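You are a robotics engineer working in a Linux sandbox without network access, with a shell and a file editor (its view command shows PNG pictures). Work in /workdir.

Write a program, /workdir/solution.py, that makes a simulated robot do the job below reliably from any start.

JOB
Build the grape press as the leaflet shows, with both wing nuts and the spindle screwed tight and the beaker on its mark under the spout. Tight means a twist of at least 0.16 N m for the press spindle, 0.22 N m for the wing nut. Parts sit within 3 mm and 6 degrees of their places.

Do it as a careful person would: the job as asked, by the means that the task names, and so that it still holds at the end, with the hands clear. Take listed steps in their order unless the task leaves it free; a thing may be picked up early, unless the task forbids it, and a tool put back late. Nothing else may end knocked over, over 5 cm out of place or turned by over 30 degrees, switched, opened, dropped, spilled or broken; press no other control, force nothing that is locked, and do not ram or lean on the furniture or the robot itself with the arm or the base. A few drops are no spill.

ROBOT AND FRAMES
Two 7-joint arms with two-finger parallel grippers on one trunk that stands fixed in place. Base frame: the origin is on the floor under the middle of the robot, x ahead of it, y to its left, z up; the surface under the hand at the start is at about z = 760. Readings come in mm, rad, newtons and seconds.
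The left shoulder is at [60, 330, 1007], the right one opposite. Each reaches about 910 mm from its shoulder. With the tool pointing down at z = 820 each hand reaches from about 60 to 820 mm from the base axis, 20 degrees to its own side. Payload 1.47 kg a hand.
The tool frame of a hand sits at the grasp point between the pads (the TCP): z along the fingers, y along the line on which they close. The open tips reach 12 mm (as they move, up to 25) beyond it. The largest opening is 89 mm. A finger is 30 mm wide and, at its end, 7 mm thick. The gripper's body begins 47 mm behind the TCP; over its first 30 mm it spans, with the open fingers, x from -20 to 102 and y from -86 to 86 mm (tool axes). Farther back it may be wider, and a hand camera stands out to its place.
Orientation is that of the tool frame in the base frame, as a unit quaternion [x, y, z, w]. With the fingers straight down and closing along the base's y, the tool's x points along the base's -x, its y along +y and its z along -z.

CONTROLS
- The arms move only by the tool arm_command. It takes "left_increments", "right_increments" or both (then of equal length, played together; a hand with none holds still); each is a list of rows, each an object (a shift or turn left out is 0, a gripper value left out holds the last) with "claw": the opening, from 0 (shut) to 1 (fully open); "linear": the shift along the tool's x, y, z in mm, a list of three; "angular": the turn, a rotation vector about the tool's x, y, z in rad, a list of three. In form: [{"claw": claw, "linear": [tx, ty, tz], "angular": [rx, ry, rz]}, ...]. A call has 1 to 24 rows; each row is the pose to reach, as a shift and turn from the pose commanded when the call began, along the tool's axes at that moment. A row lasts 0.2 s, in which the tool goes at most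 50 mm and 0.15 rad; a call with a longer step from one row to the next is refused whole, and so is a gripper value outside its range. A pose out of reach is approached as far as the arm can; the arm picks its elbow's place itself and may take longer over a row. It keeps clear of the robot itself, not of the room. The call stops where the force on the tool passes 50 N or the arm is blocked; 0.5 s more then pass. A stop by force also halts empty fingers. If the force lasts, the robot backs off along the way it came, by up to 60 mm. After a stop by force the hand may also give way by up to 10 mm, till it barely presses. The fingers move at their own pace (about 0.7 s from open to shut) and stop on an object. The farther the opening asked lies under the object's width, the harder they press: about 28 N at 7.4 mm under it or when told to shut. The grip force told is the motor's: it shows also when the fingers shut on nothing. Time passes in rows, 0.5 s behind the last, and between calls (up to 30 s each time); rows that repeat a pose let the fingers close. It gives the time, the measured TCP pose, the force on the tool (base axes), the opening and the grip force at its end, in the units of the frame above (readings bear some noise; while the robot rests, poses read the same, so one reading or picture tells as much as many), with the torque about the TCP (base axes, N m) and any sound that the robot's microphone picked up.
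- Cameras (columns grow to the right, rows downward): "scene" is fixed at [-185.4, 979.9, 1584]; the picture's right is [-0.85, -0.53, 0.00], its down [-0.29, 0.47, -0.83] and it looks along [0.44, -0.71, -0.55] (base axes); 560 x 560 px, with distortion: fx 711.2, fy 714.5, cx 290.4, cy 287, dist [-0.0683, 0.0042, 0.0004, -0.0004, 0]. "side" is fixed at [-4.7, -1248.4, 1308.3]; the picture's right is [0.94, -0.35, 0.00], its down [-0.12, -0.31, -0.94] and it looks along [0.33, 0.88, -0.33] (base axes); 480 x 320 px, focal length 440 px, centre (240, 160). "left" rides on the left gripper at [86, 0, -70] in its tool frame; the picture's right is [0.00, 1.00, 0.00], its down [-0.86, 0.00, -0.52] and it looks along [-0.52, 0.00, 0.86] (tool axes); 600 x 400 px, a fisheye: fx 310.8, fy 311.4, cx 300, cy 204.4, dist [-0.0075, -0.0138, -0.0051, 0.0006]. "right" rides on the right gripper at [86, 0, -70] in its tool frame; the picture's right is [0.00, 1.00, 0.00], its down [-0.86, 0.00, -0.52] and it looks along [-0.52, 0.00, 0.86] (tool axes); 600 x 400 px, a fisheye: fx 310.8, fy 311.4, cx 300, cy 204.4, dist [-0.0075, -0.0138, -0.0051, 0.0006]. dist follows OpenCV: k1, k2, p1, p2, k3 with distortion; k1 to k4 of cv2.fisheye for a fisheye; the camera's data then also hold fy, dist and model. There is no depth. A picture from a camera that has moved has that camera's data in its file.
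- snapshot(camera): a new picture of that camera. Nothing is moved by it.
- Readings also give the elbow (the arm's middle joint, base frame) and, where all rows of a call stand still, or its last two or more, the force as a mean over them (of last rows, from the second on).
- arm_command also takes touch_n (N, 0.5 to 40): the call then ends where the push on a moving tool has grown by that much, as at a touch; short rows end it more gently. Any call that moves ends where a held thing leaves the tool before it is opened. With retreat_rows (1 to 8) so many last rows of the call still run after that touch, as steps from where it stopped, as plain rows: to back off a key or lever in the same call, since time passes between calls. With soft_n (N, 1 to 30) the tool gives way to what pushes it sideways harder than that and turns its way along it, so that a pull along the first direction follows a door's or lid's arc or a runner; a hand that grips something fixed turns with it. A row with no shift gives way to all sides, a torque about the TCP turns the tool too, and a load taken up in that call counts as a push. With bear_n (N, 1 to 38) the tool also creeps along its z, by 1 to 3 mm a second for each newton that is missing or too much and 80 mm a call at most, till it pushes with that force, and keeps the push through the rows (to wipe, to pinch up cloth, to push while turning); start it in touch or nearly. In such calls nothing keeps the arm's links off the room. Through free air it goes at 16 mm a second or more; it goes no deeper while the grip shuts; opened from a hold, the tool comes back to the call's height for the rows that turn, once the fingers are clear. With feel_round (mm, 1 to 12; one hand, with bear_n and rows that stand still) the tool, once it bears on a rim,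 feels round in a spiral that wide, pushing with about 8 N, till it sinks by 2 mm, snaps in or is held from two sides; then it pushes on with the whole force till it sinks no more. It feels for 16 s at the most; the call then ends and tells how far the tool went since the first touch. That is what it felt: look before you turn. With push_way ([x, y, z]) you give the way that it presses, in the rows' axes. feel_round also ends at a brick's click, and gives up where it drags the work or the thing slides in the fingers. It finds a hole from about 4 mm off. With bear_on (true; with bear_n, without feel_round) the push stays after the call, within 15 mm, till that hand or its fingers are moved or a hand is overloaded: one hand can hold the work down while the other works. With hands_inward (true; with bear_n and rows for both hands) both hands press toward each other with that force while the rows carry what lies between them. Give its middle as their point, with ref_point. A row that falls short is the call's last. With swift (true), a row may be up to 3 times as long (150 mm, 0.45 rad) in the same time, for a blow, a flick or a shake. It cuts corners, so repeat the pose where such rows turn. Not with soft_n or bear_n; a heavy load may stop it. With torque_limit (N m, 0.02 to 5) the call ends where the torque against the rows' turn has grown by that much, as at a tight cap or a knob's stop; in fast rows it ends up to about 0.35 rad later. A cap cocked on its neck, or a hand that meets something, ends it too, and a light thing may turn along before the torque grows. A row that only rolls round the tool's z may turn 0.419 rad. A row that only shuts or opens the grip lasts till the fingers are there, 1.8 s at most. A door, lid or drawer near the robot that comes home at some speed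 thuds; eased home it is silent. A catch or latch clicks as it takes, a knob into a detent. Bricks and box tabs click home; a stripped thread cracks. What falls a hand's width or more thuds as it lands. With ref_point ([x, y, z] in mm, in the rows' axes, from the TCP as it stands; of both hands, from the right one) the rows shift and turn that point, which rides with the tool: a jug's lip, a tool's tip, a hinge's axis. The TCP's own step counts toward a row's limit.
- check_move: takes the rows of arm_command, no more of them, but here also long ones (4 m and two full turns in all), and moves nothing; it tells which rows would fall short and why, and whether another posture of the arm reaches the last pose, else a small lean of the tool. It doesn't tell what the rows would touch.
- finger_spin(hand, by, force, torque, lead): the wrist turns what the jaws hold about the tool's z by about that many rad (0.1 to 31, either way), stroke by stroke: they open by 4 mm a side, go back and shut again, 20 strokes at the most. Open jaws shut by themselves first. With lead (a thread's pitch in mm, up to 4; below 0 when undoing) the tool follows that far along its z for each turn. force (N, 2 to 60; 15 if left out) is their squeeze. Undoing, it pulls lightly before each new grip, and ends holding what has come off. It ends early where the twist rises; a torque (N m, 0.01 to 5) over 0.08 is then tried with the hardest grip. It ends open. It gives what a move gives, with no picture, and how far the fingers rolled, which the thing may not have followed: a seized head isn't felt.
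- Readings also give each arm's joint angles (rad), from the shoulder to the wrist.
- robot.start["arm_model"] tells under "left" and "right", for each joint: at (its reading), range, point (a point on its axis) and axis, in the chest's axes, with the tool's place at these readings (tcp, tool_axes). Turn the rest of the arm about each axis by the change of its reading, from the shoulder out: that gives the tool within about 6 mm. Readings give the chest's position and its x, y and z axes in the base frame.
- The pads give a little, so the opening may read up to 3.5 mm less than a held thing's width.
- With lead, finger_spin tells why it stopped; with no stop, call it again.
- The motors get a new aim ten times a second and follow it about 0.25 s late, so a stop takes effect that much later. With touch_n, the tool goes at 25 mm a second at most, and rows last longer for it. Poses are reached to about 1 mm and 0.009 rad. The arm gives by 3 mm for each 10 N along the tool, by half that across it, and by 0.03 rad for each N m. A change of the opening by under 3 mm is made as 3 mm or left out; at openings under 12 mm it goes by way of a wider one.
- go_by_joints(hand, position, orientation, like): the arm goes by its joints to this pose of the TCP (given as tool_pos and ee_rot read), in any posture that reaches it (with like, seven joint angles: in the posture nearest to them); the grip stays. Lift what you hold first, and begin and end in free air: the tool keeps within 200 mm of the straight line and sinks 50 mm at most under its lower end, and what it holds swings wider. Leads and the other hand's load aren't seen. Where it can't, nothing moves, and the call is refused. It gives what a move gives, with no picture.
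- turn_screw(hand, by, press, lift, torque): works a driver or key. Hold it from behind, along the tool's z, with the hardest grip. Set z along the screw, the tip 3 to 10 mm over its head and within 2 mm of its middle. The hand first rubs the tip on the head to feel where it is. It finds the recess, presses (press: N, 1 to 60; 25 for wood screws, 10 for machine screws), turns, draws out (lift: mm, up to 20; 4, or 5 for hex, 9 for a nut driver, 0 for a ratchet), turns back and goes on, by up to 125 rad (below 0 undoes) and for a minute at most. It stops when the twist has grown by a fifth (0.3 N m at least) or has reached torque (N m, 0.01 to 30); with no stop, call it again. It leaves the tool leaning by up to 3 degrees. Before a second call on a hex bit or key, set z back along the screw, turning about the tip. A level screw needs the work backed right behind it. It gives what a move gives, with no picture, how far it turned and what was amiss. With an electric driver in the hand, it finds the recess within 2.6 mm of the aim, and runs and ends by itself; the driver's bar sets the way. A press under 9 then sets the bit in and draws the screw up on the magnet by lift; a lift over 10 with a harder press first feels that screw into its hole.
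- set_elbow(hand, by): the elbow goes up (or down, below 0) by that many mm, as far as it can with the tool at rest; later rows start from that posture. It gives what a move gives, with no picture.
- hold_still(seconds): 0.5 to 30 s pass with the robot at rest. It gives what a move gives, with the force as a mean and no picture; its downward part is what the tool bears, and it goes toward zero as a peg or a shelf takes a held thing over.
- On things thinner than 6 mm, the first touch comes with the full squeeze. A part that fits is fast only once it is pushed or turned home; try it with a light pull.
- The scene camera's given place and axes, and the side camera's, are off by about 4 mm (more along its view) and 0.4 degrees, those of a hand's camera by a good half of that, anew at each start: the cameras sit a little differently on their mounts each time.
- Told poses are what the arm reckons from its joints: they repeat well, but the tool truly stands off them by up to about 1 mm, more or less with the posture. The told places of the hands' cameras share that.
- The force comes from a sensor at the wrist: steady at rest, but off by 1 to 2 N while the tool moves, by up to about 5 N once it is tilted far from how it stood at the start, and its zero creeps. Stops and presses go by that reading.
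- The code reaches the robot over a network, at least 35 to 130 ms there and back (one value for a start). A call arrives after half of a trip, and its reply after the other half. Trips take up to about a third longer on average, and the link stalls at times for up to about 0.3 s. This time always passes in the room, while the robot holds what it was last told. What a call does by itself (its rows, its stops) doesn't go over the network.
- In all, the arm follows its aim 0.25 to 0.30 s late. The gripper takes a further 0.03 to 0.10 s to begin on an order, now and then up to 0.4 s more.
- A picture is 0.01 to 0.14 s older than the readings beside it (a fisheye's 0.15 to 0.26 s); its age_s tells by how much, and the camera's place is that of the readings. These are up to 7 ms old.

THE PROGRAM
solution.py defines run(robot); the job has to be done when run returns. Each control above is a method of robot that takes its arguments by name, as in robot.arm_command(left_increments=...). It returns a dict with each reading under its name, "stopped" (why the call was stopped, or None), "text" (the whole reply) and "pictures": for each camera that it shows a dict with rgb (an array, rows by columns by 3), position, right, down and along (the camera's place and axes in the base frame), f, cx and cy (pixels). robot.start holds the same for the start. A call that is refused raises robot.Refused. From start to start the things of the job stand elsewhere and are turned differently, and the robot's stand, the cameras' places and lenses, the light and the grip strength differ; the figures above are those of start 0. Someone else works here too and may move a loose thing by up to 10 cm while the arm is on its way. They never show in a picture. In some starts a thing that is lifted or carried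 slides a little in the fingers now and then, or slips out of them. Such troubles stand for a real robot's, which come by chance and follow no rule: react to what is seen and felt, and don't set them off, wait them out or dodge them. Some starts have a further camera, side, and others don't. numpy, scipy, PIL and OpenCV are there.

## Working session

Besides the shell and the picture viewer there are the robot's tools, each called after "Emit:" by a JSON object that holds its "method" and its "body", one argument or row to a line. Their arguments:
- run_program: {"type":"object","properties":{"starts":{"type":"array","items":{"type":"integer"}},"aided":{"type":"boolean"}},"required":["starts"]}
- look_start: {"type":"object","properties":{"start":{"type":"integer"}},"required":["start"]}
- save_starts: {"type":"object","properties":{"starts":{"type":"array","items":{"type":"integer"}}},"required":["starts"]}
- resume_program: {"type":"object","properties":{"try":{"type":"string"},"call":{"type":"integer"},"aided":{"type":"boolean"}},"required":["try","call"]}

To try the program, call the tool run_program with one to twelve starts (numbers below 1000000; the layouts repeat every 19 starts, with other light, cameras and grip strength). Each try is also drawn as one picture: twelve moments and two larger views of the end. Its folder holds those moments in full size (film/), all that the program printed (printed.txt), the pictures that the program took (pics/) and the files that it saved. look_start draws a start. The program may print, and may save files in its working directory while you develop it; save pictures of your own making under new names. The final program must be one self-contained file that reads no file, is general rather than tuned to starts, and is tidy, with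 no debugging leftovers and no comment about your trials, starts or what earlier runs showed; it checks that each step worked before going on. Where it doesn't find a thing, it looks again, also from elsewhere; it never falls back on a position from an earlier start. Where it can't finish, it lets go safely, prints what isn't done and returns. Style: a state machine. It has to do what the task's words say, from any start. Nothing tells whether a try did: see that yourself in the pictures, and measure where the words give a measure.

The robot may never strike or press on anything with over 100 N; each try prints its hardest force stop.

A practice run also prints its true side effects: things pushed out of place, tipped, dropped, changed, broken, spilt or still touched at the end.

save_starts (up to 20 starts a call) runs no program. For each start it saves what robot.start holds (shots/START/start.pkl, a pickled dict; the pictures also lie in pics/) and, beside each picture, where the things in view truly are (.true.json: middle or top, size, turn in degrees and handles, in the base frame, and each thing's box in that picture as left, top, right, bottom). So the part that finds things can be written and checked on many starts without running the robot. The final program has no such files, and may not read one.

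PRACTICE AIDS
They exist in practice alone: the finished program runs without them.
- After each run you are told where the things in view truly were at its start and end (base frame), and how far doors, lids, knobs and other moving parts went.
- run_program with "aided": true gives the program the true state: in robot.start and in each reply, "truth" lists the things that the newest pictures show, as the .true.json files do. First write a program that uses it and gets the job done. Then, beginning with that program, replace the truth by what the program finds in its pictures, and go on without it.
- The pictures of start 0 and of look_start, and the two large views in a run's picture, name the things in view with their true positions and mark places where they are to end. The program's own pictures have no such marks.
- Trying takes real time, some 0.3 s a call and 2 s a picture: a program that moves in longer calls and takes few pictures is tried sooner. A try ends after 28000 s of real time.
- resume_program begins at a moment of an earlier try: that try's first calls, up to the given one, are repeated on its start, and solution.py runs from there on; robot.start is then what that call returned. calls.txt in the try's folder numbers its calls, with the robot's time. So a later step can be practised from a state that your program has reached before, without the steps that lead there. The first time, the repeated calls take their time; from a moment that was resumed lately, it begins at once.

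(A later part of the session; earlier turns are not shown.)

```bash
cd /workdir; ls; cat mk.sh; wc -l src/*.py; awk 'length>120 {print FILENAME": "FNR}' src/*.py
```

```text
dev
mk.sh
pics
runs
shots
solution.py
src
start0
tool_list.py
#!/bin/bash
# ./mk.sh            -> final program;  ./mk.sh d ["extra python"] -> with debug layer
cd /workdir
if [ -n "$1" ]; then cat src/*.py dev/dbg.py > solution.py; echo "$2" >> solution.py; else cat src/*.py > solution.py; fi
python3 -c "import ast;ast.parse(open('solution.py').read())"; python3 -m pyflakes solution.py 2>/dev/null | head; wc -l solution.py
   280 src/a_geom.py
   286 src/b_see.py
   216 src/c_kit.py
    90 src/c_spot.py
   168 src/d_reach.py
   110 src/e_arm.py
   187 src/f_scene.py
   328 src/g_plan.py
    61 src/h_steps.py
   162 src/i_pilot.py
   481 src/j_job.py
  2369 total
src/c_spot.py: 59
src/c_spot.py: 88
src/d_reach.py: 25
src/f_scene.py: 131
src/g_plan.py: 253
src/g_plan.py: 255
src/j_job.py: 452
```

```bash
cd /workdir; cat src/i_pilot.py
```

```text
# ---------------------------------------------------------------- through free air

CRUISE = TABLE + 110
LOW = BOARD + 45
BERTH = 12.0


def eye_pose(point, distance, heading, slant):
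    """The tool pose whose camera faces a point from the side of a heading, slant off the vertical."""
    T = downward((0, 0, 0), heading, slant - math.asin(-MOUNT[0, 2]))
    eye = T @ MOUNT
    return shifted(T, point - distance * eye[:3, 2] - eye[:3, 3])


class Pilot:
    """Takes one arm at a time through free air, while the other is parked."""

    def __init__(self, arms, scene):
        self.arms, self.scene, self.active = arms, scene, list(arms)
        self.phase = 0.0

    @staticmethod
    def ascent(arm, T, q, balls):
        """Tool poses and postures over a pose, from cruising height up."""
        stops, least = [], max(0, CRUISE - placed(balls, T)[:, 2].min())
        for rise in least + np.arange(0, 260, 50):
            high = shifted(T, rise * EZ)
            q = arm.chain.solve(high, q, stiff=40)
            if q is None or (rise > least and arm.chain.strain(q) > 1.1):
                break
            stops.append((high, q))
        return stops

    @staticmethod
    def clear(arm, start, end, balls, room):
        """Whether an arm can swing from one posture to another."""
        for q in np.linspace(start, end, 3 + int(np.abs(end - start) @ (16, 16, 12, 14, 8, 8, 4)))[1:-1]:
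            hand = placed(balls, arm.chain.pose(q))
            if hand[:, 2].min() < CRUISE - 25 or room.clearance(hand, BERTH) < BERTH:
                return False
            if not arm.chain.clear(q, balls, room, BERTH):
                return False
        return True

    def route(self, arm, T, q, balls, room):
        """The tool poses and postures between which an arm swings on its way to a pose."""
        ups, downs = self.ascent(arm, arm.aim, arm.q, balls) or [(arm.aim, arm.q)], self.ascent(arm, T, q, balls)
        for i, j in sorted(itertools.product(range(len(ups)), range(len(downs))), key=sum):
            if self.clear(arm, ups[i][1], downs[j][1], balls, room):
                return [ups[i], downs[j]]
        for (_, start), (_, end) in zip(ups[-1:], downs[-1:]):
            for shoulder, elbow in ((-0.4, 1.9), (-0.1, 1.2), (-0.7, 1.6)):
                via = (start + end) / 2
                via[[1, 3]] = shoulder, elbow
                if self.clear(arm, start, via, balls, room) and self.clear(arm, via, end, balls, room):
                    return [ups[-1], (arm.chain.pose(via), via), downs[-1]]
        raise Trouble('there is no free way for the arm')

    @staticmethod
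    def skim(poses, balls, room):
        """Some tool poses, each just so high that the load passes over the things, with even slopes between."""
        heights = []
        for T in poses:
            hand = placed(balls, T)
            rises = LOW - hand[:, 2].min() + np.arange(0, 330, 15)
            free = (rise for rise in rises if room.clearance(hand + (0, 0, rise, 0), FREE) >= FREE)
            heights.append(T[2, 3] + next(free, rises[-1]))
        steps = np.arange(len(poses))
        heights = (heights - 50 * np.maximum(0, np.abs(steps - steps[:, None]) - 1)).max(1)
        return [shifted(T, EZ * (height - T[2, 3])) for T, height in zip(poses, heights)]

    def low_way(self, arm, T, q, balls, room):
        """Tool poses that carry a part low to a pose, round the front of the press rather than over it; or None."""
        count = 3 + int(max(math.dist(arm.aim[:2, 3], T[:2, 3]) / 28, np.abs(q - arm.q).max() / 0.1))
        turns = [arm.aim, *map(arm.chain.pose, np.linspace(arm.q, q, count)[1:-1]), T]
        line, tray = np.linspace(arm.aim[:3, 3], T[:3, 3], count), self.scene.one(MAT).T
        aside = np.maximum(0, apply(inv(tray), line)[:, 0] + 125) * np.sin(np.linspace(0, math.pi, count)) ** 0.6
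        ways = []
        for bulge in (0, 0.5, 1):
            poses = [pose(at, turned[:3, :3]) for at, turned in zip(line - np.outer(bulge * aside, tray[:3, 0]), turns)]
            way = [arm.aim, *self.skim(poses, balls, room), T]
            points = np.array([step[:3, 3] for step in way])
            ways.append((np.linalg.norm(np.diff(points, axis=0), axis=1) @ (points[1:, 2] - BOARD), way[1:]))
        for _, way in sorted(ways, key=lambda pair: pair[0]):
            path = arm.chain.follow(way, arm.q)
            if path and np.abs(path[-1] - q).max() < 0.7 and all(arm.chain.clear(q, balls, room, BERTH) for q in path):
                if all(room.clearance(placed(balls, step), BERTH) >= BERTH for step in way):
                    return way
        return None

    def travel(self, arm, T, q, gap=None, held=None, hold=None):
        """Goes to a tool pose in free air; gap is the opening wanted there."""
        self.park(next(other for other in self.arms if other is not arm))
        self.active = [arm]
        self.fly(arm, T, q, gap, held, hold)

    def fly(self, arm, T, q, gap=None, held=None, hold=None):
        balls, room = load_balls(arm.gap, held and held.kind, hold), self.scene.room(held)
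        if held and (way := self.low_way(arm, T, q, balls, room)):
            arrived = arm.glide(*way, pace=36) and (np.abs(arm.q - q).max() < 0.25 or arm.swing(q, T))
        else:
            arrived = self.take_route(arm, self.route(arm, T, q, balls, room), T, gap)
        if not arrived or apart(arm.T, T)[0] > 8:
            raise Trouble(f'the {arm.name} arm was stopped on its way')

    @staticmethod
    def take_route(arm, route, T, gap):
        """Rises to a route, swings along it and sinks to a pose. Tells whether nothing stopped the arm."""
        (first, start), *stops = route
        moving = apart(first, arm.aim)[0] < 1 or arm.glide(first)
        for stop, end in stops:
            pieces = 1 + int(np.abs(end - start)[:6].max() / 1.3)
            for k in range(1, pieces + 1):
                moving = moving and arm.swing(start + (end - start) * k / pieces, stop if k == pieces else None)
            start = end
        if apart(T, stops[-1][0])[0] > 1 or (gap and abs(gap - arm.gap) > 2):
            moving = moving and arm.glide(T, gap=gap)
        return moving

    def park(self, arm):
        if arm in self.active:
            self.fly(arm, arm.chain.pose(arm.chain.parking), arm.chain.parking)
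            self.active.remove(arm)

    def outlooks(self, arm, point, distance, slants):
        """For each slant, a pose and posture from which an arm's camera sees a point; as unlike as may be."""
        room, balls = self.scene.room(), load_balls(OPEN)
        blockers = [body for body in self.scene.bodies() if body.distance(point) > 15]
        chosen, bearings, headings = [], [], list(self.phase + np.arange(12) * math.pi / 6)
        for slant in slants:
            options = []
            for heading in headings:
                T = eye_pose(point, distance, heading, slant)
                eye, hand = (T @ MOUNT)[:3, 3], placed(balls, T)
                if room.clearance(hand, FREE) < FREE or any(body.hides(point[None], eye)[0] for body in blockers):
                    continue
                for q in arm.chain.postures(T)[:1]:
                    if arm.chain.clear(q, balls, room, FREE):
                        novelty = min([abs(wrap(heading - other)) for other in bearings], default=2)
                        effort = arm.chain.strain(q) ** 2 + 0.1 * abs(q[4]) + 0.02 * abs(q[6] - arm.q[6])
                        options.append((effort - min(novelty, 2), heading, T, q))
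            if options:
                _, heading, T, q = min(options, key=lambda option: option[0])
                headings.remove(heading), bearings.append(heading), chosen.append((T, q))
        return sorted(chosen, key=lambda outlook: outlook[1][6], reverse=bool(arm.q[6] > 0))

    def look_at(self, point, distance, slants, arm=None):
        """Pictures of a point from several sides, never twice from the same places."""
        self.phase += 0.2
        best = []
        for each in [arm] if arm else sorted(self.arms, key=lambda each: each not in self.active):
            for far in (distance, distance + 60, distance + 130):
                if len(best) < len(slants) and len(outlooks := self.outlooks(each, point, far, slants)) > len(best):
                    arm, best = each, outlooks
        views = []
        for T, q in best:
            with contextlib.suppress(Trouble):
                self.travel(arm, T, q, OPEN)
                views.append(arm.look())
        return views
```

```bash
cd /workdir; cat src/j_job.py
```

```text
# ---------------------------------------------------------------- the job

ALL_ROUND = (0.55, 0.3, 0.15, 0.5)
TWO_SIDES = (0.25, 0.25)
CLOSE_UP = (0.35, 0.45, 0.3)
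FEELERS = np.array([(0, 0), (1, 0), (-1, 0), (0, 1), (0, -1), (2, 0), (-2, 0), *grid((-1.4, 1.4), (-1.4, 1.4))])
SETBACKS = 10


class Job:
    """The state machine: each state is a method that does its work and gives the next state."""

    def __init__(self, robot):
        self.robot = robot
        self.right, self.left = self.arms = [Arm(robot, 'right'), Arm(robot, 'left')]
        self.scene = Scene([arm.chain.shoulder for arm in self.arms])
        self.pilot = Pilot(self.arms, self.scene)
        self.todo, self.press_in_doubt = list(STEPS), False
        self.arm = self.right
        self.thing = self.carry = self.stroke = self.hold = self.goal = self.near = None
        self.opening, self.setbacks, self.shoves, self.failed, self.bumped = OPEN, 0, 0, [], False

    def run(self, state=None):
        state = state or self.find_press
        while state:
            try:
                state = state()
            except (Trouble, self.robot.Refused) as trouble:
                print(f'{self.step.kind.name}, {state.__name__}: {trouble}')
                state = self.after_trouble(state)

    def after_trouble(self, state):
        self.setbacks += 1
        if state == self.give_up:
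            return self.report
        if self.setbacks > SETBACKS:
            return self.give_up
        return state if state in (self.find_press, self.survey_mat, self.survey_rack) else self.recover

    @property
    def step(self):
        return self.todo[0]

    @property
    def press(self):
        return self.scene.one(PRESS).T

    # -- finding things

    def locate(self, kind, arm, centre, half, distance, views=()):
        """Finds one of the big things near a place, looking from more and more sides. Gives the pictures."""
        views = list(views)
        for aside in (np.zeros(3), *circle(half, 0, 4)):
            if self.scene.one(kind) or (views and self.scene.search(kind, views, centre, half, count=3)):
                return views
            views = views[-2:] + self.pilot.look_at(centre + aside, distance, TWO_SIDES, arm)
        raise Trouble(f'the {kind.name} is nowhere to be seen')

    def calibrate(self, arm):
        """Puts a hand camera's mount right, and the press's pose with it."""
        arm.camera = Camera(STEADY)
        views = self.pilot.look_at(apply(self.press, (0, 0, PLATE)), 280, ALL_ROUND, arm)
        fit = self.scene.fit_press(views, self.press, 5, camera=arm.camera)
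        if len(views) < 3 or fit.match < 0.7 - 0.04 * self.setbacks:
            arm.camera = Camera()
            raise Trouble(f'the {arm.name} camera has no clear view of the press')
        self.scene.move_press(fit.T)

    def survey(self, tray, arm, side, kinds, small, nooks):
        """Finds a tray beside the press and the parts on it; small ones from close by."""
        views = self.locate(tray, arm, self.press[:3, 3] + (-35, 290 * side, BOARD), 130, 330)
        T = self.scene.one(tray).T
        if tray is RACK:
            self.scene.find_staves(views)
        for kind in kinds:
            self.scene.search(kind, views, T[:3, 3], 230, self.missing(kind))
        for nook in nooks:
            views += self.pilot.look_at(apply(T, nook), 230, (0.35, 0.35), arm)
        self.scene.search(small, views, apply(T, np.mean(nooks, 0)), 170, self.missing(small), count=4 * len(nooks))

    def missing(self, kind):
        return sum(step.kind is kind for step in self.todo) - len(self.scene.loose(kind))

    def inspect(self, kind, point):
        """Pictures of a place from close by. What they show to have moved is followed."""
        top = self.scene.room(fenced=False).ground(point[None, :2], 900)[0]
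        views = self.pilot.look_at(np.array([*point[:2], max(point[2], top)]), 200 + kind.radius, CLOSE_UP)
        for thing in self.scene.review(views) if len(views) > 1 else ():
            if fit := self.scene.search_closely(thing.kind, views, thing.centre, 90):
                self.scene.note(thing.kind, (self.scene.settled(thing.kind, fit) or fit).T)
        return views

    def confirm(self, kind, views, poses):
        """Notes and gives a part if the pictures show it in one of some poses."""
        poses = [T for T in poses if self.scene.is_new(kind, T)]
        if not poses or not kind.shown_by(fit := self.scene.recognise(kind, views, poses, (3, 3, 3, 0.1, 0.1, 0.1))):
            return None
        if kind.lugs or not self.step.fits(inv(self.press) @ fit.T):
            fit = self.scene.settled(kind, fit) or fit
        return self.scene.note(kind, fit.T)

    def second_look(self, kind, T):
        """Notes and gives a part if new pictures, too, show it in a pose or close to it."""
        views = self.inspect(kind, point := apply(T, kind.middle))
        if thing := self.confirm(kind, views, [T]):
            return thing
        fit = self.scene.search_closely(kind, views, point, 35)
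        return fit and self.confirm(kind, views, [fit.T])

    def seek(self, kind, near, likely):
        """Looks for a part: in some likely poses, round a place, then all over the work table."""
        tiles = apply(self.press, grid((-110, 70), span(540, 180), [BOARD]))
        for tile in (near, *sorted(tiles, key=lambda tile: math.dist(tile, near))):
            views = self.inspect(kind, tile)
            if self.missing(kind) < 1:
                return self.scene.loose(kind)[-1]
            thing = self.confirm(kind, views, [T for T in likely if math.dist(T[:2, 3], tile[:2]) < 130])
            if not thing and (fit := self.scene.search_closely(kind, views, tile, 140)):
                thing = self.second_look(kind, fit.T)
            if thing:
                return thing
        return None

    def find_press(self):
        self.scene.things.clear()
        views = self.locate(PRESS, self.right, np.array([520, -100, TABLE]), 250, 440)
        self.locate(LEAFLET, self.right, self.press[:3, 3] + (240, -50, TABLE), 130, 440, views)
        for arm in self.arms[::-1]:
            self.calibrate(arm)
        return self.survey_mat

    def survey_mat(self):
        self.survey(MAT, self.right, -1, (RING, HOOP, BEAKER), NUT, [(-100, -130, BOARD), (20, -130, BOARD)])
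        return self.survey_rack

    def survey_rack(self):
        self.survey(RACK, self.left, 1, (YOKE, PLUNGER), SPINDLE, [BLOCK - 20 * EZ])
        return self.next_step

    # -- from one step to the next

    def next_step(self):
        self.thing, self.carry, self.setbacks, self.shoves, self.failed, self.bumped = None, None, 0, 0, [], False
        self.near = (self.scene.one(MAT if self.step.kind in (HOOP, RING, NUT, BEAKER) else RACK)).centre
        return self.plan if self.scene.loose(self.step.kind) else self.find

    def step_done(self):
        self.todo.pop(0)
        return self.next_step if self.todo else self.finish

    def find(self):
        """Forgets where the part was and looks for it anew."""
        likely = self.step.seatings(self.press) if self.carry else []
        likely += [holder.poses[0] for holder in holders(self.step.kind, self.scene.one(RACK).T)]
        if self.thing in self.scene.things:
            self.scene.things.remove(self.thing)
            likely.append(self.thing.T)
        self.thing = self.seek(self.step.kind, self.near, likely)
        if self.thing is None:
            if self.scene.loose(self.step.kind):
                return self.plan
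            self.setbacks += 3
            raise Trouble('it is nowhere to be seen')
        return self.seated if self.step.fits(inv(self.press) @ self.thing.T) else self.plan

    def plan(self):
        """Chooses a part, an arm and a grip; where the part lies too cramped for a good one, a shove."""
        loose = sorted(self.scene.loose(self.step.kind), key=lambda thing: math.dist(thing.centre, self.press[:3, 3]))
        things, place = [self.thing] if self.thing else loose, self.step.place(self.press)
        carry = self.bumped and best_carry(self.arms, self.scene, things, place, 2.5, self.failed)
        carry = carry or best_carry(self.arms, self.scene, things, place, 0.3, self.failed)
        self.thing = carry.thing if carry else things[0]
        self.near = self.thing.centre
        if (not carry or carry.grip.risk) and self.shoves < 2:
            self.stroke = Planner(self.arms, self.scene, self.thing, 0.3).shove(self.scene.table_edge())
            if self.stroke:
                return self.shove
        makeshifts = [lambda: rough_carry(self.arms, self.scene, self.thing, 0.3, self.failed),
                      lambda: best_carry(self.arms, self.scene, [self.thing], place, -1.5, self.failed),
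                      lambda: rough_carry(self.arms, self.scene, self.thing, -1.5, self.failed)]
        for makeshift in np.roll(makeshifts, -(len(self.failed) // 2)):
            carry = carry or makeshift()
        if not carry:
            raise Trouble('no grip fits in')
        self.carry, self.arm = carry, carry.arm
        return self.approach

    def shove(self):
        self.shoves += 1
        self.arm, q, (high, start, *_, end, away) = self.stroke
        self.pilot.travel(self.arm, high, q)
        self.arm.jaws(0)
        self.arm.glide(shifted(start, 30 * EZ), touch_n=8)
        self.arm.trim()
        self.arm.feel(start, 3)
        self.arm.glide(shifted(end, EZ * (self.arm.aim[2, 3] - start[2, 3] + 0.5)), pace=4, touch_n=8)
        self.arm.glide(away)
        self.near = self.near + (end - start)[:3, 3] * 0.7
        return self.find

    # -- taking a part to its place

    def approach(self):
        """Brings the open hand over the part and makes sure that the part is still there."""
        carry, thing = self.carry, self.thing
        self.opening = carry.grip.width + SLACK
        self.failed.append((self.arm, carry.approach[0]))
        self.pilot.travel(self.arm, carry.approach[-1], carry.q_pick, self.opening)
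        fit = self.scene.recognise(thing.kind, [self.arm.look()], [thing.T], (2, 2, 0.4, 1e-3, 1e-3, 1e-3), thing)
        if fit.match < 0.4 or apart(fit.T, thing.T)[0] > 4.5:
            raise Trouble('it is not where it was')
        thing.move(fit.T)
        return self.grasp

    def grasp(self):
        arm, grip = self.arm, self.carry.grip
        tool = self.thing.T @ grip.T
        arm.glide(tool @ pose((0, 0, -32)), touch_n=8)
        arm.trim()
        idle = arm.force
        free = arm.feel(tool, 5)
        self.bumped = apply(inv(arm.T), tool[:3, 3])[2] > grip.spare
        if self.bumped:
            raise Trouble('the fingers met something')
        if free and self.scene.room(self.thing).hand_clearance(shifted(tool, -2 * EZ), self.opening, 0) < 0:
            arm.feel(shifted(tool, -3 * EZ), 2.5)
        arm.jaws(0)
        if not self.grips():
            raise Trouble('the fingers did not take it')
        self.hold = shifted(inv(grip.T), apply(inv(arm.T), tool[:3, 3]) * (1, 0, 1))
        aside = (self.carry.lift[0] - self.carry.approach[0])[:3, 3]
        free = arm.glide(shifted(arm.aim, aside), shifted(arm.aim, aside + 20 * EZ), touch_n=10)
        self.make_sure_of_hold()
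        if not free or idle[2] - arm.force[2] > self.thing.kind.weight + 1.5:
            raise Trouble('it is caught on something')
        return self.transport

    def grips(self):
        return self.carry.grip.least < self.arm.gap < self.carry.grip.width + 3

    def make_sure_of_hold(self):
        if not self.grips():
            raise Trouble('it has left the fingers')

    def transport(self):
        self.pilot.travel(self.arm, self.carry.lower[-1], self.carry.q_place, None, self.thing, self.hold)
        return self.align

    def align(self):
        """Sees, in one picture, how the part sits in the fingers and where the press stands."""
        arm, thing, carry = self.arm, self.thing, self.carry
        self.make_sure_of_hold()
        view = arm.look()
        fit = fit_in_hand(thing.kind, self.hold, view)
        hold = inv(view.tool) @ fit.T
        slid, swung = apart(inv(hold) @ pose(12 * EZ), inv(self.hold) @ pose(12 * EZ))
        if fit.match > 0.25 and swung < 0.35:
            self.hold = hold
        if carry.place.final and (self.hold is not hold or slid > 8):
            raise Trouble('it has shifted in the fingers')
        self.goal = carry.goal
        thing.move(view.tool @ self.hold)
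        if carry.place.final:
            seat = inv(self.press) @ carry.goal
            self.track_press([view])
            self.goal = self.press @ seat
        return self.seat

    def seat(self):
        """Lowers the part into its place. Where it lands on a rim, tries aside: first the way it may have swung."""
        arm, place = self.arm, self.carry.place
        tool = self.goal @ inv(self.hold)
        arm.glide(shifted(tool, place.aside + EZ * (arm.aim[2, 3] - tool[2, 3])))
        above = place.entry + 5
        across = unit(tool[:3, 1] * (1, 1, 0))
        for aside in FEELERS[:None if place.entry else 1] @ (np.cross(across, EZ), across) * self.thing.kind.play:
            ways = [place.aside + EZ * above, place.aside + 1.5 * EZ, 4 * EZ] if place.aside.any() else [EZ * above]
            if arm.glide(*[shifted(tool, aside + way) for way in ways], touch_n=6):
                arm.trim()
            height = self.push_down(tool[2, 3], self.step.push if place.final else 5)
            self.make_sure_of_hold()
            if height < (min(0.7 * place.entry, 12) or 12):
                return self.release
            above = max(above, height + 4)
            arm.shift(EZ * (above - height), touch_n=20)
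        raise Trouble('it does not go in')

    def push_down(self, bottom, force):
        """Pushes the held part down as long as it sinks. Gives how high it stays over its place."""
        arm, before = self.arm, np.inf
        while 1.0 < (height := arm.T[2, 3] - bottom) < before - 0.7:
            if before < np.inf:
                arm.aim = pose(arm.T[:3, 3], arm.aim[:3, :3])
            arm.feel(shifted(arm.aim, EZ * (bottom - 2.5 - arm.aim[2, 3])), force, 16)
            before = height
        return height

    def release(self):
        self.thing.move(self.arm.T @ self.hold)
        self.near = self.thing.centre
        self.let_go(math.dist(self.carry.leave[0][:3, 3], self.carry.leave[-1][:3, 3]))
        if not self.carry.place.final:
            self.failed = []
            return self.find
        return self.check

    def let_go(self, back=50):
        self.hold = None
        self.arm.jaws(max(self.opening, self.arm.gap))
        self.arm.glide(self.arm.aim @ pose((0, 0, -back)), pace=20)

    def check(self):
        """Looks whether the part sits in its place."""
        thing, views = self.thing, [self.arm.look()]
        for last in (False, True):
            self.track_press(views)
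            fit = self.scene.recognise(thing.kind, views, [thing.T], (1.5, 1.5, 1.5, 0.03, 0.03, 0.1), thing)
            if fit.match > 0.4 and self.step.fits(inv(self.press) @ fit.T):
                thing.move(fit.T)
                return self.seated
            views = last or self.pilot.look_at(thing.centre, 240, CLOSE_UP, self.arm)
        raise Trouble('it does not sit right')

    def track_press(self, views):
        """Follows the small shifts of the press."""
        fit = self.scene.fit_press(views, self.press, 2, self.thing)
        self.press_in_doubt = fit.match < 0.3
        if self.press_in_doubt:
            raise Trouble('the press is not where it was')
        self.scene.move_press(fit.T)

    def seated(self):
        thing, step = self.thing, self.step
        thing.seat = step.nearest(inv(self.press) @ thing.T)
        thing.move(self.press @ thing.seat)
        return self.take_head if step.thread else self.step_done

    # -- screwing

    def take_head(self):
        """Brings the open hand down round the head of a nut or of the spindle."""
        thing, thread = self.thing, self.step.thread
        grip = downward((0, 0, thread.tips + finger_tip(thread.width)), 0)
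        options = [(abs(arm.chain.roll(q) + 1.6) + 3 * arm.chain.strain(q) + (arm is not self.arm), arm, spin @ grip, q)
                   for arm in self.arms for spin in spins(round(2 * math.pi / thread.period))
                   for q in arm.chain.postures(thing.T @ pose(55 * EZ) @ spin @ grip)]
        if not options:
            raise Trouble('its head is out of reach')
        _, arm, grip, q = min(options, key=lambda option: option[0])
        self.arm, self.opening = arm, thread.sweep
        self.pilot.travel(arm, thing.T @ pose(55 * EZ) @ grip, q, self.opening)
        view = arm.look()
        self.track_press([view])
        fit = self.scene.refit(thing, [view], (0.4, 0.4, 1, 0.01, 0.01, 0.1), 4, 3, 2, 2)
        if fit.match < 0.35:
            raise Trouble('its head is not where it was')
        tool = flat(*fit.T[:3, 3], yaw_of(fit.T)) @ grip
        arm.glide(shifted(tool, 30 * EZ))
        arm.trim()
        if not arm.feel(tool, 5):
            raise Trouble('the fingers met something')
        self.goal = shifted(tool, EZ * (self.step.seat[2, 3] - thread.sink - fit.T[2, 3]))
        return self.screw

    def screw(self):
        """Turns the head stroke by stroke, following the thread down, till the twist rises."""
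        arm, thread = self.arm, self.step.thread
        tool, home = arm.aim, self.goal[2, 3]
        left = 2 * math.pi * ((tool[2, 3] - home) / thread.pitch + 3)
        end = thread.period * math.floor(5 / thread.period) / 2
        while left > 0:
            self.shut_on_head()
            stroke = end - arm.roll
            rolls = np.linspace(0, stroke, math.ceil(stroke / 0.22) + 1)[1:]
            sinks = np.minimum(rolls * thread.pitch / (2 * math.pi), tool[2, 3] - home)
            poses = [tool @ pose(EZ * (sink + 1), rot(EZ * roll)) for roll, sink in zip(rolls, sinks)]
            if not arm.play(poses, torque_limit=0.13):
                arm.aim = flat(*tool[:2, 3], arm.T[2, 3], yaw_of(arm.aim) - yaw_of(tool)) @ pose(matrix=tool[:3, :3])
                return self.tighten
            left -= stroke
            tool = self.roll_back(poses[-1] @ pose(-EZ), 2 * end)
        raise Trouble('the thread does not take')

    def shut_on_head(self):
        self.arm.jaws(0)
        if abs(self.arm.gap - self.step.thread.width) > 4:
            raise Trouble('the fingers did not take its head')

    def roll_back(self, tool, angle):
        """Opens the fingers and turns them back round the head. Gives the tool's new pose."""
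        self.arm.play([tool], self.opening)
        rolls = np.linspace(0, angle, math.ceil(angle / 0.4) + 1)[1:]
        if not self.arm.play([tool @ turn(-EZ * roll) for roll in rolls]):
            raise Trouble('the fingers met something')
        return self.arm.aim

    def tighten(self):
        """Turns on in small steps till the twist is well over what is asked."""
        arm, thread = self.arm, self.step.thread
        self.roll_back(arm.aim, thread.period * max(0, math.ceil((arm.roll - 1) / thread.period)))
        arm.rest()
        idle, twists = arm.moment[2], [0, 0]
        self.shut_on_head()
        while np.mean(twists[-3:]) < thread.twist and twists[-1] < 1.7 * thread.twist:
            if arm.roll > 2.8:
                return self.screw_on
            arm.play([arm.aim @ turn(EZ * (0.05 if twists[-1] < 0.6 * thread.twist else 0.02))] * 3)
            twists.append(arm.moment[2] - idle)
        self.let_go(55)
        return self.check_home

    def screw_on(self):
        self.setbacks += 1
        if self.setbacks > SETBACKS:
            raise Trouble('it does not get tight')
        self.roll_back(self.arm.aim, math.pi)
        return self.screw

    def check_home(self):
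        """Looks whether the tight part is all the way down."""
        thing, step, views = self.thing, self.step, [self.arm.look()]
        self.track_press(views)
        fit = self.scene.recognise(thing.kind, views, step.seatings(self.press), (0.4, 0.4, 2, 0.01, 0.01, 0.15), thing)
        if fit.match < 0.35 or fit.T[2, 3] > step.seat[2, 3] - step.thread.sink + 2.5:
            raise Trouble('it is tight before it is down')
        thing.seat = step.nearest(inv(self.press) @ fit.T)
        thing.move(self.press @ thing.seat)
        return self.step_done

    # -- when something goes wrong, and the end

    def recover(self):
        """Frees the hand, then takes a new look at the press and the part."""
        self.free_hand()
        if self.press_in_doubt or self.setbacks % 3 == 0:
            self.find_press_again()
        return self.find

    def find_press_again(self):
        views = self.pilot.look_at(apply(self.press, (0, 0, 850)), 340, CLOSE_UP)
        if len(views) < 2 or (fit := self.scene.search_press(views, self.thing)).match < 0.45:
            raise Trouble('the press is nowhere to be seen')
        self.scene.move_press(fit.T)
        self.press_in_doubt = False

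    def free_hand(self):
        """Puts a held part back where it was taken from, and draws the hand away."""
        arm, carry = self.arm, self.carry
        if self.hold is not None and self.grips():
            if arm.aim[2, 3] < carry.lower[-1][2, 3] and apart(arm.aim, carry.lower[0])[0] < apart(arm.aim, carry.lift[0])[0]:
                arm.shift(EZ * (carry.lower[-1][2, 3] - arm.aim[2, 3]), touch_n=20)
            if math.dist(arm.aim[:2, 3], carry.lift[0][:2, 3]) > 8:
                self.pilot.travel(arm, carry.lift[-1], carry.q_pick, None, self.thing, self.hold)
            arm.feel(carry.lift[0], 6, 30)
        elif self.hold is not None:
            self.near = np.array([*arm.T[:2, 3], BOARD])
        cramped = self.scene.room().clearance(placed(load_balls(arm.gap), arm.T), BERTH) < BERTH
        if cramped or self.hold is not None:
            self.let_go(50 if cramped or self.grips() else 0)

    def give_up(self):
        self.free_hand()
        return self.finish

    def finish(self):
        for arm in self.arms:
            with contextlib.suppress(Trouble, self.robot.Refused):
                self.pilot.park(arm)
        return self.report

    def report(self):
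        if self.todo:
            print('Not done:', ', '.join(step.kind.name for step in self.todo))
        else:
            print('The grape press is built.')


def run(robot):
    Job(robot).run()
```

```bash
cd /workdir; cat src/d_reach.py src/e_arm.py src/h_steps.py
```

```text
# ---------------------------------------------------------------- reach and room

def downward(position, heading, pitch=0.0):
    """A tool pose with the camera on the side of a heading; pitch tips the fingers away from that side."""
    return flat(*position, heading) @ turn(EX * math.pi) @ turn(-EY * pitch)


class Chain:
    """The joints of one arm."""

    def __init__(self, model, chest):
        self.at = np.array(model['at'], float)
        self.low, self.high = np.array(model['range'], float).T
        self.points, self.axes = apply(chest, model['point']), unit(np.array(model['axis']) @ chest[:3, :3].T)
        self.tool = chest @ frame(model['tcp'], model['tool_axes'][2], model['tool_axes'][0])
        self.shoulder = self.points[0]
        self.twists = np.zeros((7, 4, 4))
        self.twists[:, :3, :3] = np.cross(np.eye(3), self.axes[:, None])
        self.twists[:, :3, 3] = np.cross(self.points, self.axes)
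        self.squares = self.twists @ self.twists
        side = np.sign(self.shoulder[1])
        self.parking = self.postures(downward(self.shoulder + (140, 310 * side, 130), 1.15 * side))[0]
        mirrored = np.vstack([self.joints(self.links(self.parking))[[0, 3, 4]], self.pose(self.parking)[:3, 3]]) * (1, -1, 1)
        self.other_arm = Room(Solid(np.vstack([end + 100 * np.array(directions(45)) for end in ends]))
                              for ends in zip(mirrored, mirrored[1:]))

    def roll(self, q):
        """How far the last joint has rolled the hand the way that tightens a thread."""
        return q[6] * np.sign(self.axes[6] @ self.tool[:3, 2])

    def links(self, q):
        change = (q - self.at)[:, None, None]
        out = np.eye(4) + np.sin(change) * self.twists + (1 - np.cos(change)) * self.squares
        for i in range(1, 7):
            out[i] = out[i - 1] @ out[i]
        return out

    def joints(self, links):
        return np.einsum('nij,nj->ni', links[:, :3, :3], self.points) + links[:, :3, 3]

    def pose(self, q):
        return self.links(q)[6] @ self.tool

    def jacobian(self, links):
        axes = np.einsum('nij,nj->ni', links[:, :3, :3], self.axes)
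        return np.hstack([cross(axes, (links[6] @ self.tool)[:3, 3] - self.joints(links)) / 300, axes]).T

    def solve(self, T, q, stiff=1.0, rounds=24):
        """The joint angles nearest to q for a tool pose; stiff holds the upper arm's roll back."""
        ease = np.array([1, 1, 1 / stiff, 1, 1, 1, 1])
        for _ in range(rounds):
            links = self.links(q)
            now = links[6] @ self.tool
            error = np.concatenate([(T[:3, 3] - now[:3, 3]) / 300, rotvec(T @ inv(now))])
            if np.abs(error).max() < 1e-3:
                return q
            J = self.jacobian(links)
            change = ease * (J.T @ np.linalg.solve((J * ease) @ J.T + 1e-3 * np.eye(6), error))
            q = q + change * min(1, 0.5 / np.abs(change).max())
        return None

    def strain(self, q):
        """0 for an easy posture, over 1 for one too near a joint's end, a stretched arm or a straight wrist."""
        room = np.minimum(q - self.low, self.high - q).min()
        agility = np.linalg.svd(self.jacobian(self.links(q)), compute_uv=False)[-1]
        return max(0, (0.45 - room) / 0.35, (0.24 - agility) / 0.15)

    def postures(self, T):
        """The elbow-up postures that reach a tool pose, the easiest first."""
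        wrist = T[:3, 3] - 247 * T[:3, 2] - self.shoulder
        if np.linalg.norm(wrist) > 730:
            return []
        found = []
        for roll, bend in ((0, 1.3), (1.2, 0.9), (-1.2, 0.9), (0, -0.7)):
            q = np.array([math.atan2(wrist[1], wrist[0]) * self.axes[0, 2], 0, 0, 1.4, roll, bend, 0])
            q = self.solve(T, q, stiff=40)
            if q is not None:
                q[[0, 2, 4, 6]] = wrap(q[[0, 2, 4, 6]])
                if self.strain(q) < 1 and abs(q[2]) < 0.8 and abs(q[4]) < 2.4:
                    found.append(q)
                    if q[5] > 0.6 and abs(q[4]) < 1.2:
                        break
        return sorted(found, key=lambda q: self.strain(q) + 0.3 * abs(q[4]))

    def follow(self, poses, q):
        """The postures along a row of tool poses, or None if the arm can't follow them at ease."""
        path = []
        for T in poses:
            after = self.solve(T, q, rounds=15)
            if after is None or self.strain(after) > 1:
                return None
            path.append(q := after)
        return path

    def balls(self, q):
        """Balls (centre, radius) round the forearm and the wrist."""
        _, _, _, elbow, wrist, _, flange = self.joints(links := self.links(q))
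        side = links[5, :3, :3] @ self.axes[5]
        runs = ((elbow, wrist, 72, 6), (wrist - 25 * side, wrist + 25 * side, 58, 2),
                (wrist, flange - 90 * links[6, :3, :3] @ self.tool[:3, 2], 55, 3))
        return np.vstack([np.column_stack([np.linspace(a, b, n), np.full(n, r)]) for a, b, r, n in runs])

    def clear(self, q, hand, room, berth):
        """Whether the arm keeps a berth from a room, and together with its hand from the other, parked arm."""
        balls = self.balls(q)
        return (room.clearance(balls, berth) >= berth
                and self.other_arm.clearance(np.vstack([balls, placed(hand, self.pose(q))]), berth) >= berth)


@functools.cache
def hand_balls(gap, fine):
    """The gripper and its camera in the tool's frame, in groups of balls; the fingers come first."""
    tip, fingers, knuckles = finger_tip(gap), [], []
    for s in (-1, 1):
        side = [(0, 0), (7, 0), (13.5, -26), (13.5, -44), (0, -44)]
        finger = Solid([(x, s * (gap / 2 + y), tip + z) for x in (-15, 15) for y, z in side])
        fingers.append(skin(finger, 3.5 if fine else 14))
        side = [(0, tip - 42), (17, tip - 42), (44, -47), (52, -90), (-10, -90)]
        knuckles.append(Solid([(x, s * (gap / 2 + y), z) for x in (-19, 19) for y, z in side]))
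    body = [Solid([(x * w, y, z) for x in (-1, 1) for y in (-53, 53) for w, z in ((18, -50), (35, -110), (35, -160))]),
            block(-58, -32, -25, 25, -122, -82), block(74, 112, -14, 14, -102, -66),
            block(37, 88, -14, 14, -130, -90), drum(46, -260, -160, n=8)]
    if not fine:
        return [np.vstack(fingers + [skin(s, 22, 6) for s in knuckles + body])]
    return fingers + [skin(s, 7, 3) for s in knuckles] + [skin(s, 9, 5) for s in body]


def placed(balls, T):
    return np.column_stack([apply(T, balls[:, :3]), balls[:, 3]])


class Room:
    """Solids to keep clear of."""

    def __init__(self, solids):
        self.solids = list(solids)
        self.low = np.array([s.corners.min(0) for s in self.solids])
        self.high = np.array([s.corners.max(0) for s in self.solids])

    def clearance(self, balls, enough):
        """The least distance of some balls from the solids, exact up to enough."""
        points, reach = balls[:, :3], balls[:, 3:] + enough
        near = ((self.low < (points + reach).max(0)) & (self.high > (points - reach).min(0))).all(1)
        for k in np.nonzero(near)[0]:
            close = ((points + reach > self.low[k]) & (points - reach < self.high[k])).all(1)
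            if close.any():
                enough = min(enough, (self.solids[k].distance(points[close]) - balls[close, 3]).min())
        return enough

    def ground(self, xy, ceiling=np.inf):
        """The height of the uppermost solid, under a ceiling, at each of some places."""
        height = np.full(len(xy), TABLE)
        for solid in self.solids:
            up = solid.planes[solid.planes[:, 2] > 0.1]
            top = (-(xy @ up[:, :2].T + up[:, 3]) / up[:, 2]).min(1)
            over = (solid.distance(np.column_stack([xy, top])) < 0.1) & (top < ceiling)
            height = np.where(over, np.maximum(height, top), height)
        return height

    def hand_clearance(self, T, gap, least):
        """The hand's distance from the solids, up to 6 mm. It stops measuring once that is under least."""
        clearance = 6.0
        for balls in hand_balls(round(gap), True):
            if clearance >= least:
                clearance = self.clearance(placed(balls, T), clearance)
        return clearance


# ---------------------------------------------------------------- moving

OPEN = 89.0


class Trouble(Exception):
    """A step did not work; the state machine decides what to do about it."""


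class Arm:
    def __init__(self, robot, name):
        self.robot, self.name = robot, name
        chest = pose(robot.start['chest position'], np.array(robot.start['chest axes']).T)
        self.chain = Chain(robot.start['arm_model'][name], chest)
        self.camera = Camera()
        self.take(robot.start, True)

    def take(self, reply, lost_aim=False):
        """Takes in the readings of a reply."""
        def get(key):
            return np.array(reply[f'{self.name}_{key}'], float)
        self.T = pose(get('tool_pos'), Rotation.from_quat(get('ee_rot')).as_matrix())
        self.q, self.force, self.moment = get('joint angles'), get('force'), get('moment')
        self.gap, self.stopped, self.text = float(get('finger_gap')), reply['stopped'], reply['text']
        if lost_aim or apart(self.T, self.aim)[0] > 8:
            self.aim = self.T
        return reply

    @property
    def roll(self):
        return self.chain.roll(self.q)

    def play(self, poses, gap=None, **options):
        """Goes through tool poses, one a row. Tells whether it came to the end without a stop."""
        for first in range(0, len(poses), 24):
            rows, back, way = [], inv(self.aim), [self.aim, *poses[first:first + 24]]
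            for T in way[1:]:
                rows.append({'linear': (back @ T)[:3, 3].tolist(), 'angular': rotvec(back @ T).tolist()})
                if gap is not None:
                    rows[-1]['claw'] = min(1.0, max(0.0, gap / OPEN))
            reply = self.robot.arm_command(**{f'{self.name}_increments': rows}, **options)
            self.aim = way[-1]
            self.take(reply)
            if self.stopped:
                self.aim = self.T if 'torque_limit' in options else self.nearest_on(way)
                return False
        return True

    def nearest_on(self, way):
        """Where the commanded pose lies after a stop: on the way, as far along as the tool got."""
        def off(T):
            far, angle = apart(T, self.T)
            return far + 60 * angle
        rows = sorted(zip(way, way[1:]), key=lambda ends: off(ends[0]) + off(ends[1]) - apart(*ends)[0])
        best = min((between(*ends, share) for ends in rows[:2] for share in np.linspace(0, 1, 31)), key=off)
        return best if off(best) < 5 else self.T

    def glide(self, *targets, gap=None, pace=30.0, rest=0, **options):
        """Goes along straight lines, pace mm a row."""
        poses, start = [], self.aim
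        for T in targets:
            far, angle = apart(start, T)
            n = math.ceil(max(far / pace, angle / min(0.12, pace / 150), 1e-6))
            poses += [between(start, T, (i + 1) / n) for i in range(n)]
            start = T
        return self.play(poses + [start] * rest, gap, **options)

    def shift(self, by, **options):
        return self.glide(shifted(self.aim, by), **options)

    def feel(self, target, force, slow=8.0):
        """Goes to a pose, the last stretch slowly, or up to a touch. Tells whether the way was free."""
        far = max(apart(self.aim, target)[0], 0.1)
        shares = [*np.arange(20, far - slow, 20) / far, *np.arange(max(far - slow, 1), far, 2) / far, 1]
        return self.play([between(self.aim, target, share) for share in shares], touch_n=force)

    def trim(self):
        """Takes up what the tool lacks of its aim."""
        target, (far, angle) = self.aim, apart(self.T, self.aim)
        if far > 0.35 or angle > 0.004:
            self.aim = self.T
            self.glide(target)

    def jaws(self, gap):
        return self.play([self.aim], gap)

    def swing(self, q, T=None, splits=2):
        """Goes by the joints to a posture; in halves, and at last in rows, where the robot sees no way."""
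        T = self.chain.pose(q) if T is None else T
        try:
            reply = self.robot.go_by_joints(hand=self.name, position=T[:3, 3].tolist(), like=q.tolist(),
                                            orientation=Rotation.from_matrix(T[:3, :3]).as_quat().tolist())
        except self.robot.Refused:
            if not splits:
                return self.glide(T)
            return self.swing((self.q + q) / 2, None, splits - 1) and self.swing(q, T, splits - 1)
        self.aim = T
        self.take(reply)
        return not self.stopped

    def rest(self, seconds=0.5):
        self.take(self.robot.hold_still(seconds=seconds))

    def look(self):
        self.rest()
        picture = self.robot.snapshot(camera=self.name)['pictures'][self.name]
        told = frame(picture['position'], picture['along'], picture['right']) @ inv(MOUNT)
        return View(picture, self.camera, pose(self.T[:3, 3], told[:3, :3]), self.gap)


# ---------------------------------------------------------------- the leaflet's steps

class Thread:
    """How a part is screwed down: its pitch, how far it sinks and the twist (N m) that it is given.

    Its head looks alike after a turn by period. It is held across its width, the fingertips at
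    the height tips, and the fingers pass round it when they are opened to sweep.
    """

    def __init__(self, pitch, sink, twist, period, width, tips, sweep):
        self.pitch, self.sink, self.twist = pitch, sink, twist
        self.period, self.width, self.tips, self.sweep = period, width, tips, sweep


class Step:
    """One part and its seat, in the frame of the press; within is how far off it may be seen there."""

    def __init__(self, kind, seat, entry, push, aside=(0, 0, 0), thread=None, within=2.5):
        self.kind, self.seat, self.entry, self.push, self.within = kind, seat, entry, push, within
        self.aside, self.thread = np.array(aside, float), thread

    def place(self, press):
        return Place([press @ self.seat @ symmetry for symmetry in SYMMETRIES[self.kind]],
                     self.entry, press[:3, :3] @ self.aside, final=True)

    def seatings(self, press):
        """The poses in which the part may be seen in its seat."""
        if not self.thread:
            return [press @ self.seat]
        period, sink = self.thread.period, self.thread.sink
        return [press @ shifted(self.seat, -EZ * sunk) @ spin
                for sunk in np.linspace(0, sink, round(sink / 3)) for spin in spins(round(period / 0.35), period)]

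    def nearest(self, T):
        """The way of sitting in the seat that is most like a pose on the press."""
        if len(SYMMETRIES[self.kind]) > 4:
            sunk = np.clip(self.seat[2, 3] - T[2, 3], 0, self.thread.sink if self.thread else 0)
            return flat(*self.seat[:2, 3], self.seat[2, 3] - sunk, yaw_of(T))
        return min((self.seat @ same for same in SYMMETRIES[self.kind]), key=lambda seat: apart(seat, T)[1])

    def fits(self, T):
        """Whether a pose on the press is near enough to the seat."""
        seat = self.nearest(T)
        off = math.dist(apply(seat, self.kind.middle), apply(T, self.kind.middle))
        return off < self.within and apart(seat, T)[1] < (0.16 if self.thread else 0.08)


NUT_THREAD = Thread(pitch=1.25, sink=7.5, twist=0.37, period=math.pi, width=17, tips=4, sweep=52)
SPINDLE_THREAD = Thread(pitch=2, sink=13, twist=0.25, period=math.pi / 3, width=51.5, tips=-6, sweep=63)
STEPS = [
    *(Step(STAVE, slot_frame(k) @ pose((0, 0, PLATE - 16)), 16, 10) for k in (0, 1, -1, 2, -2, 3, -3, 4, -4, 5)),
    Step(HOOP, pose((0, 0, PLATE)), 60, 8),
    Step(RING, pose((0, 0, PLATE + 44)), 16, 8),
    Step(PLUNGER, pose((0, 0, PLATE)), 63, 6),
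    Step(YOKE, pose((0, 0, SHOULDER)), 32, 8),
    *(Step(NUT, pose((0, y, ROD_TOP - 6.5)), 6.5, 5, thread=NUT_THREAD) for y in (100, -100)),
    Step(SPINDLE, pose((0, 0, SHOULDER + 49)), 25, 5, thread=SPINDLE_THREAD),
    Step(BEAKER, pose(MARK), 0, 4, aside=(-22, 0, 3), within=1.8),
]
```

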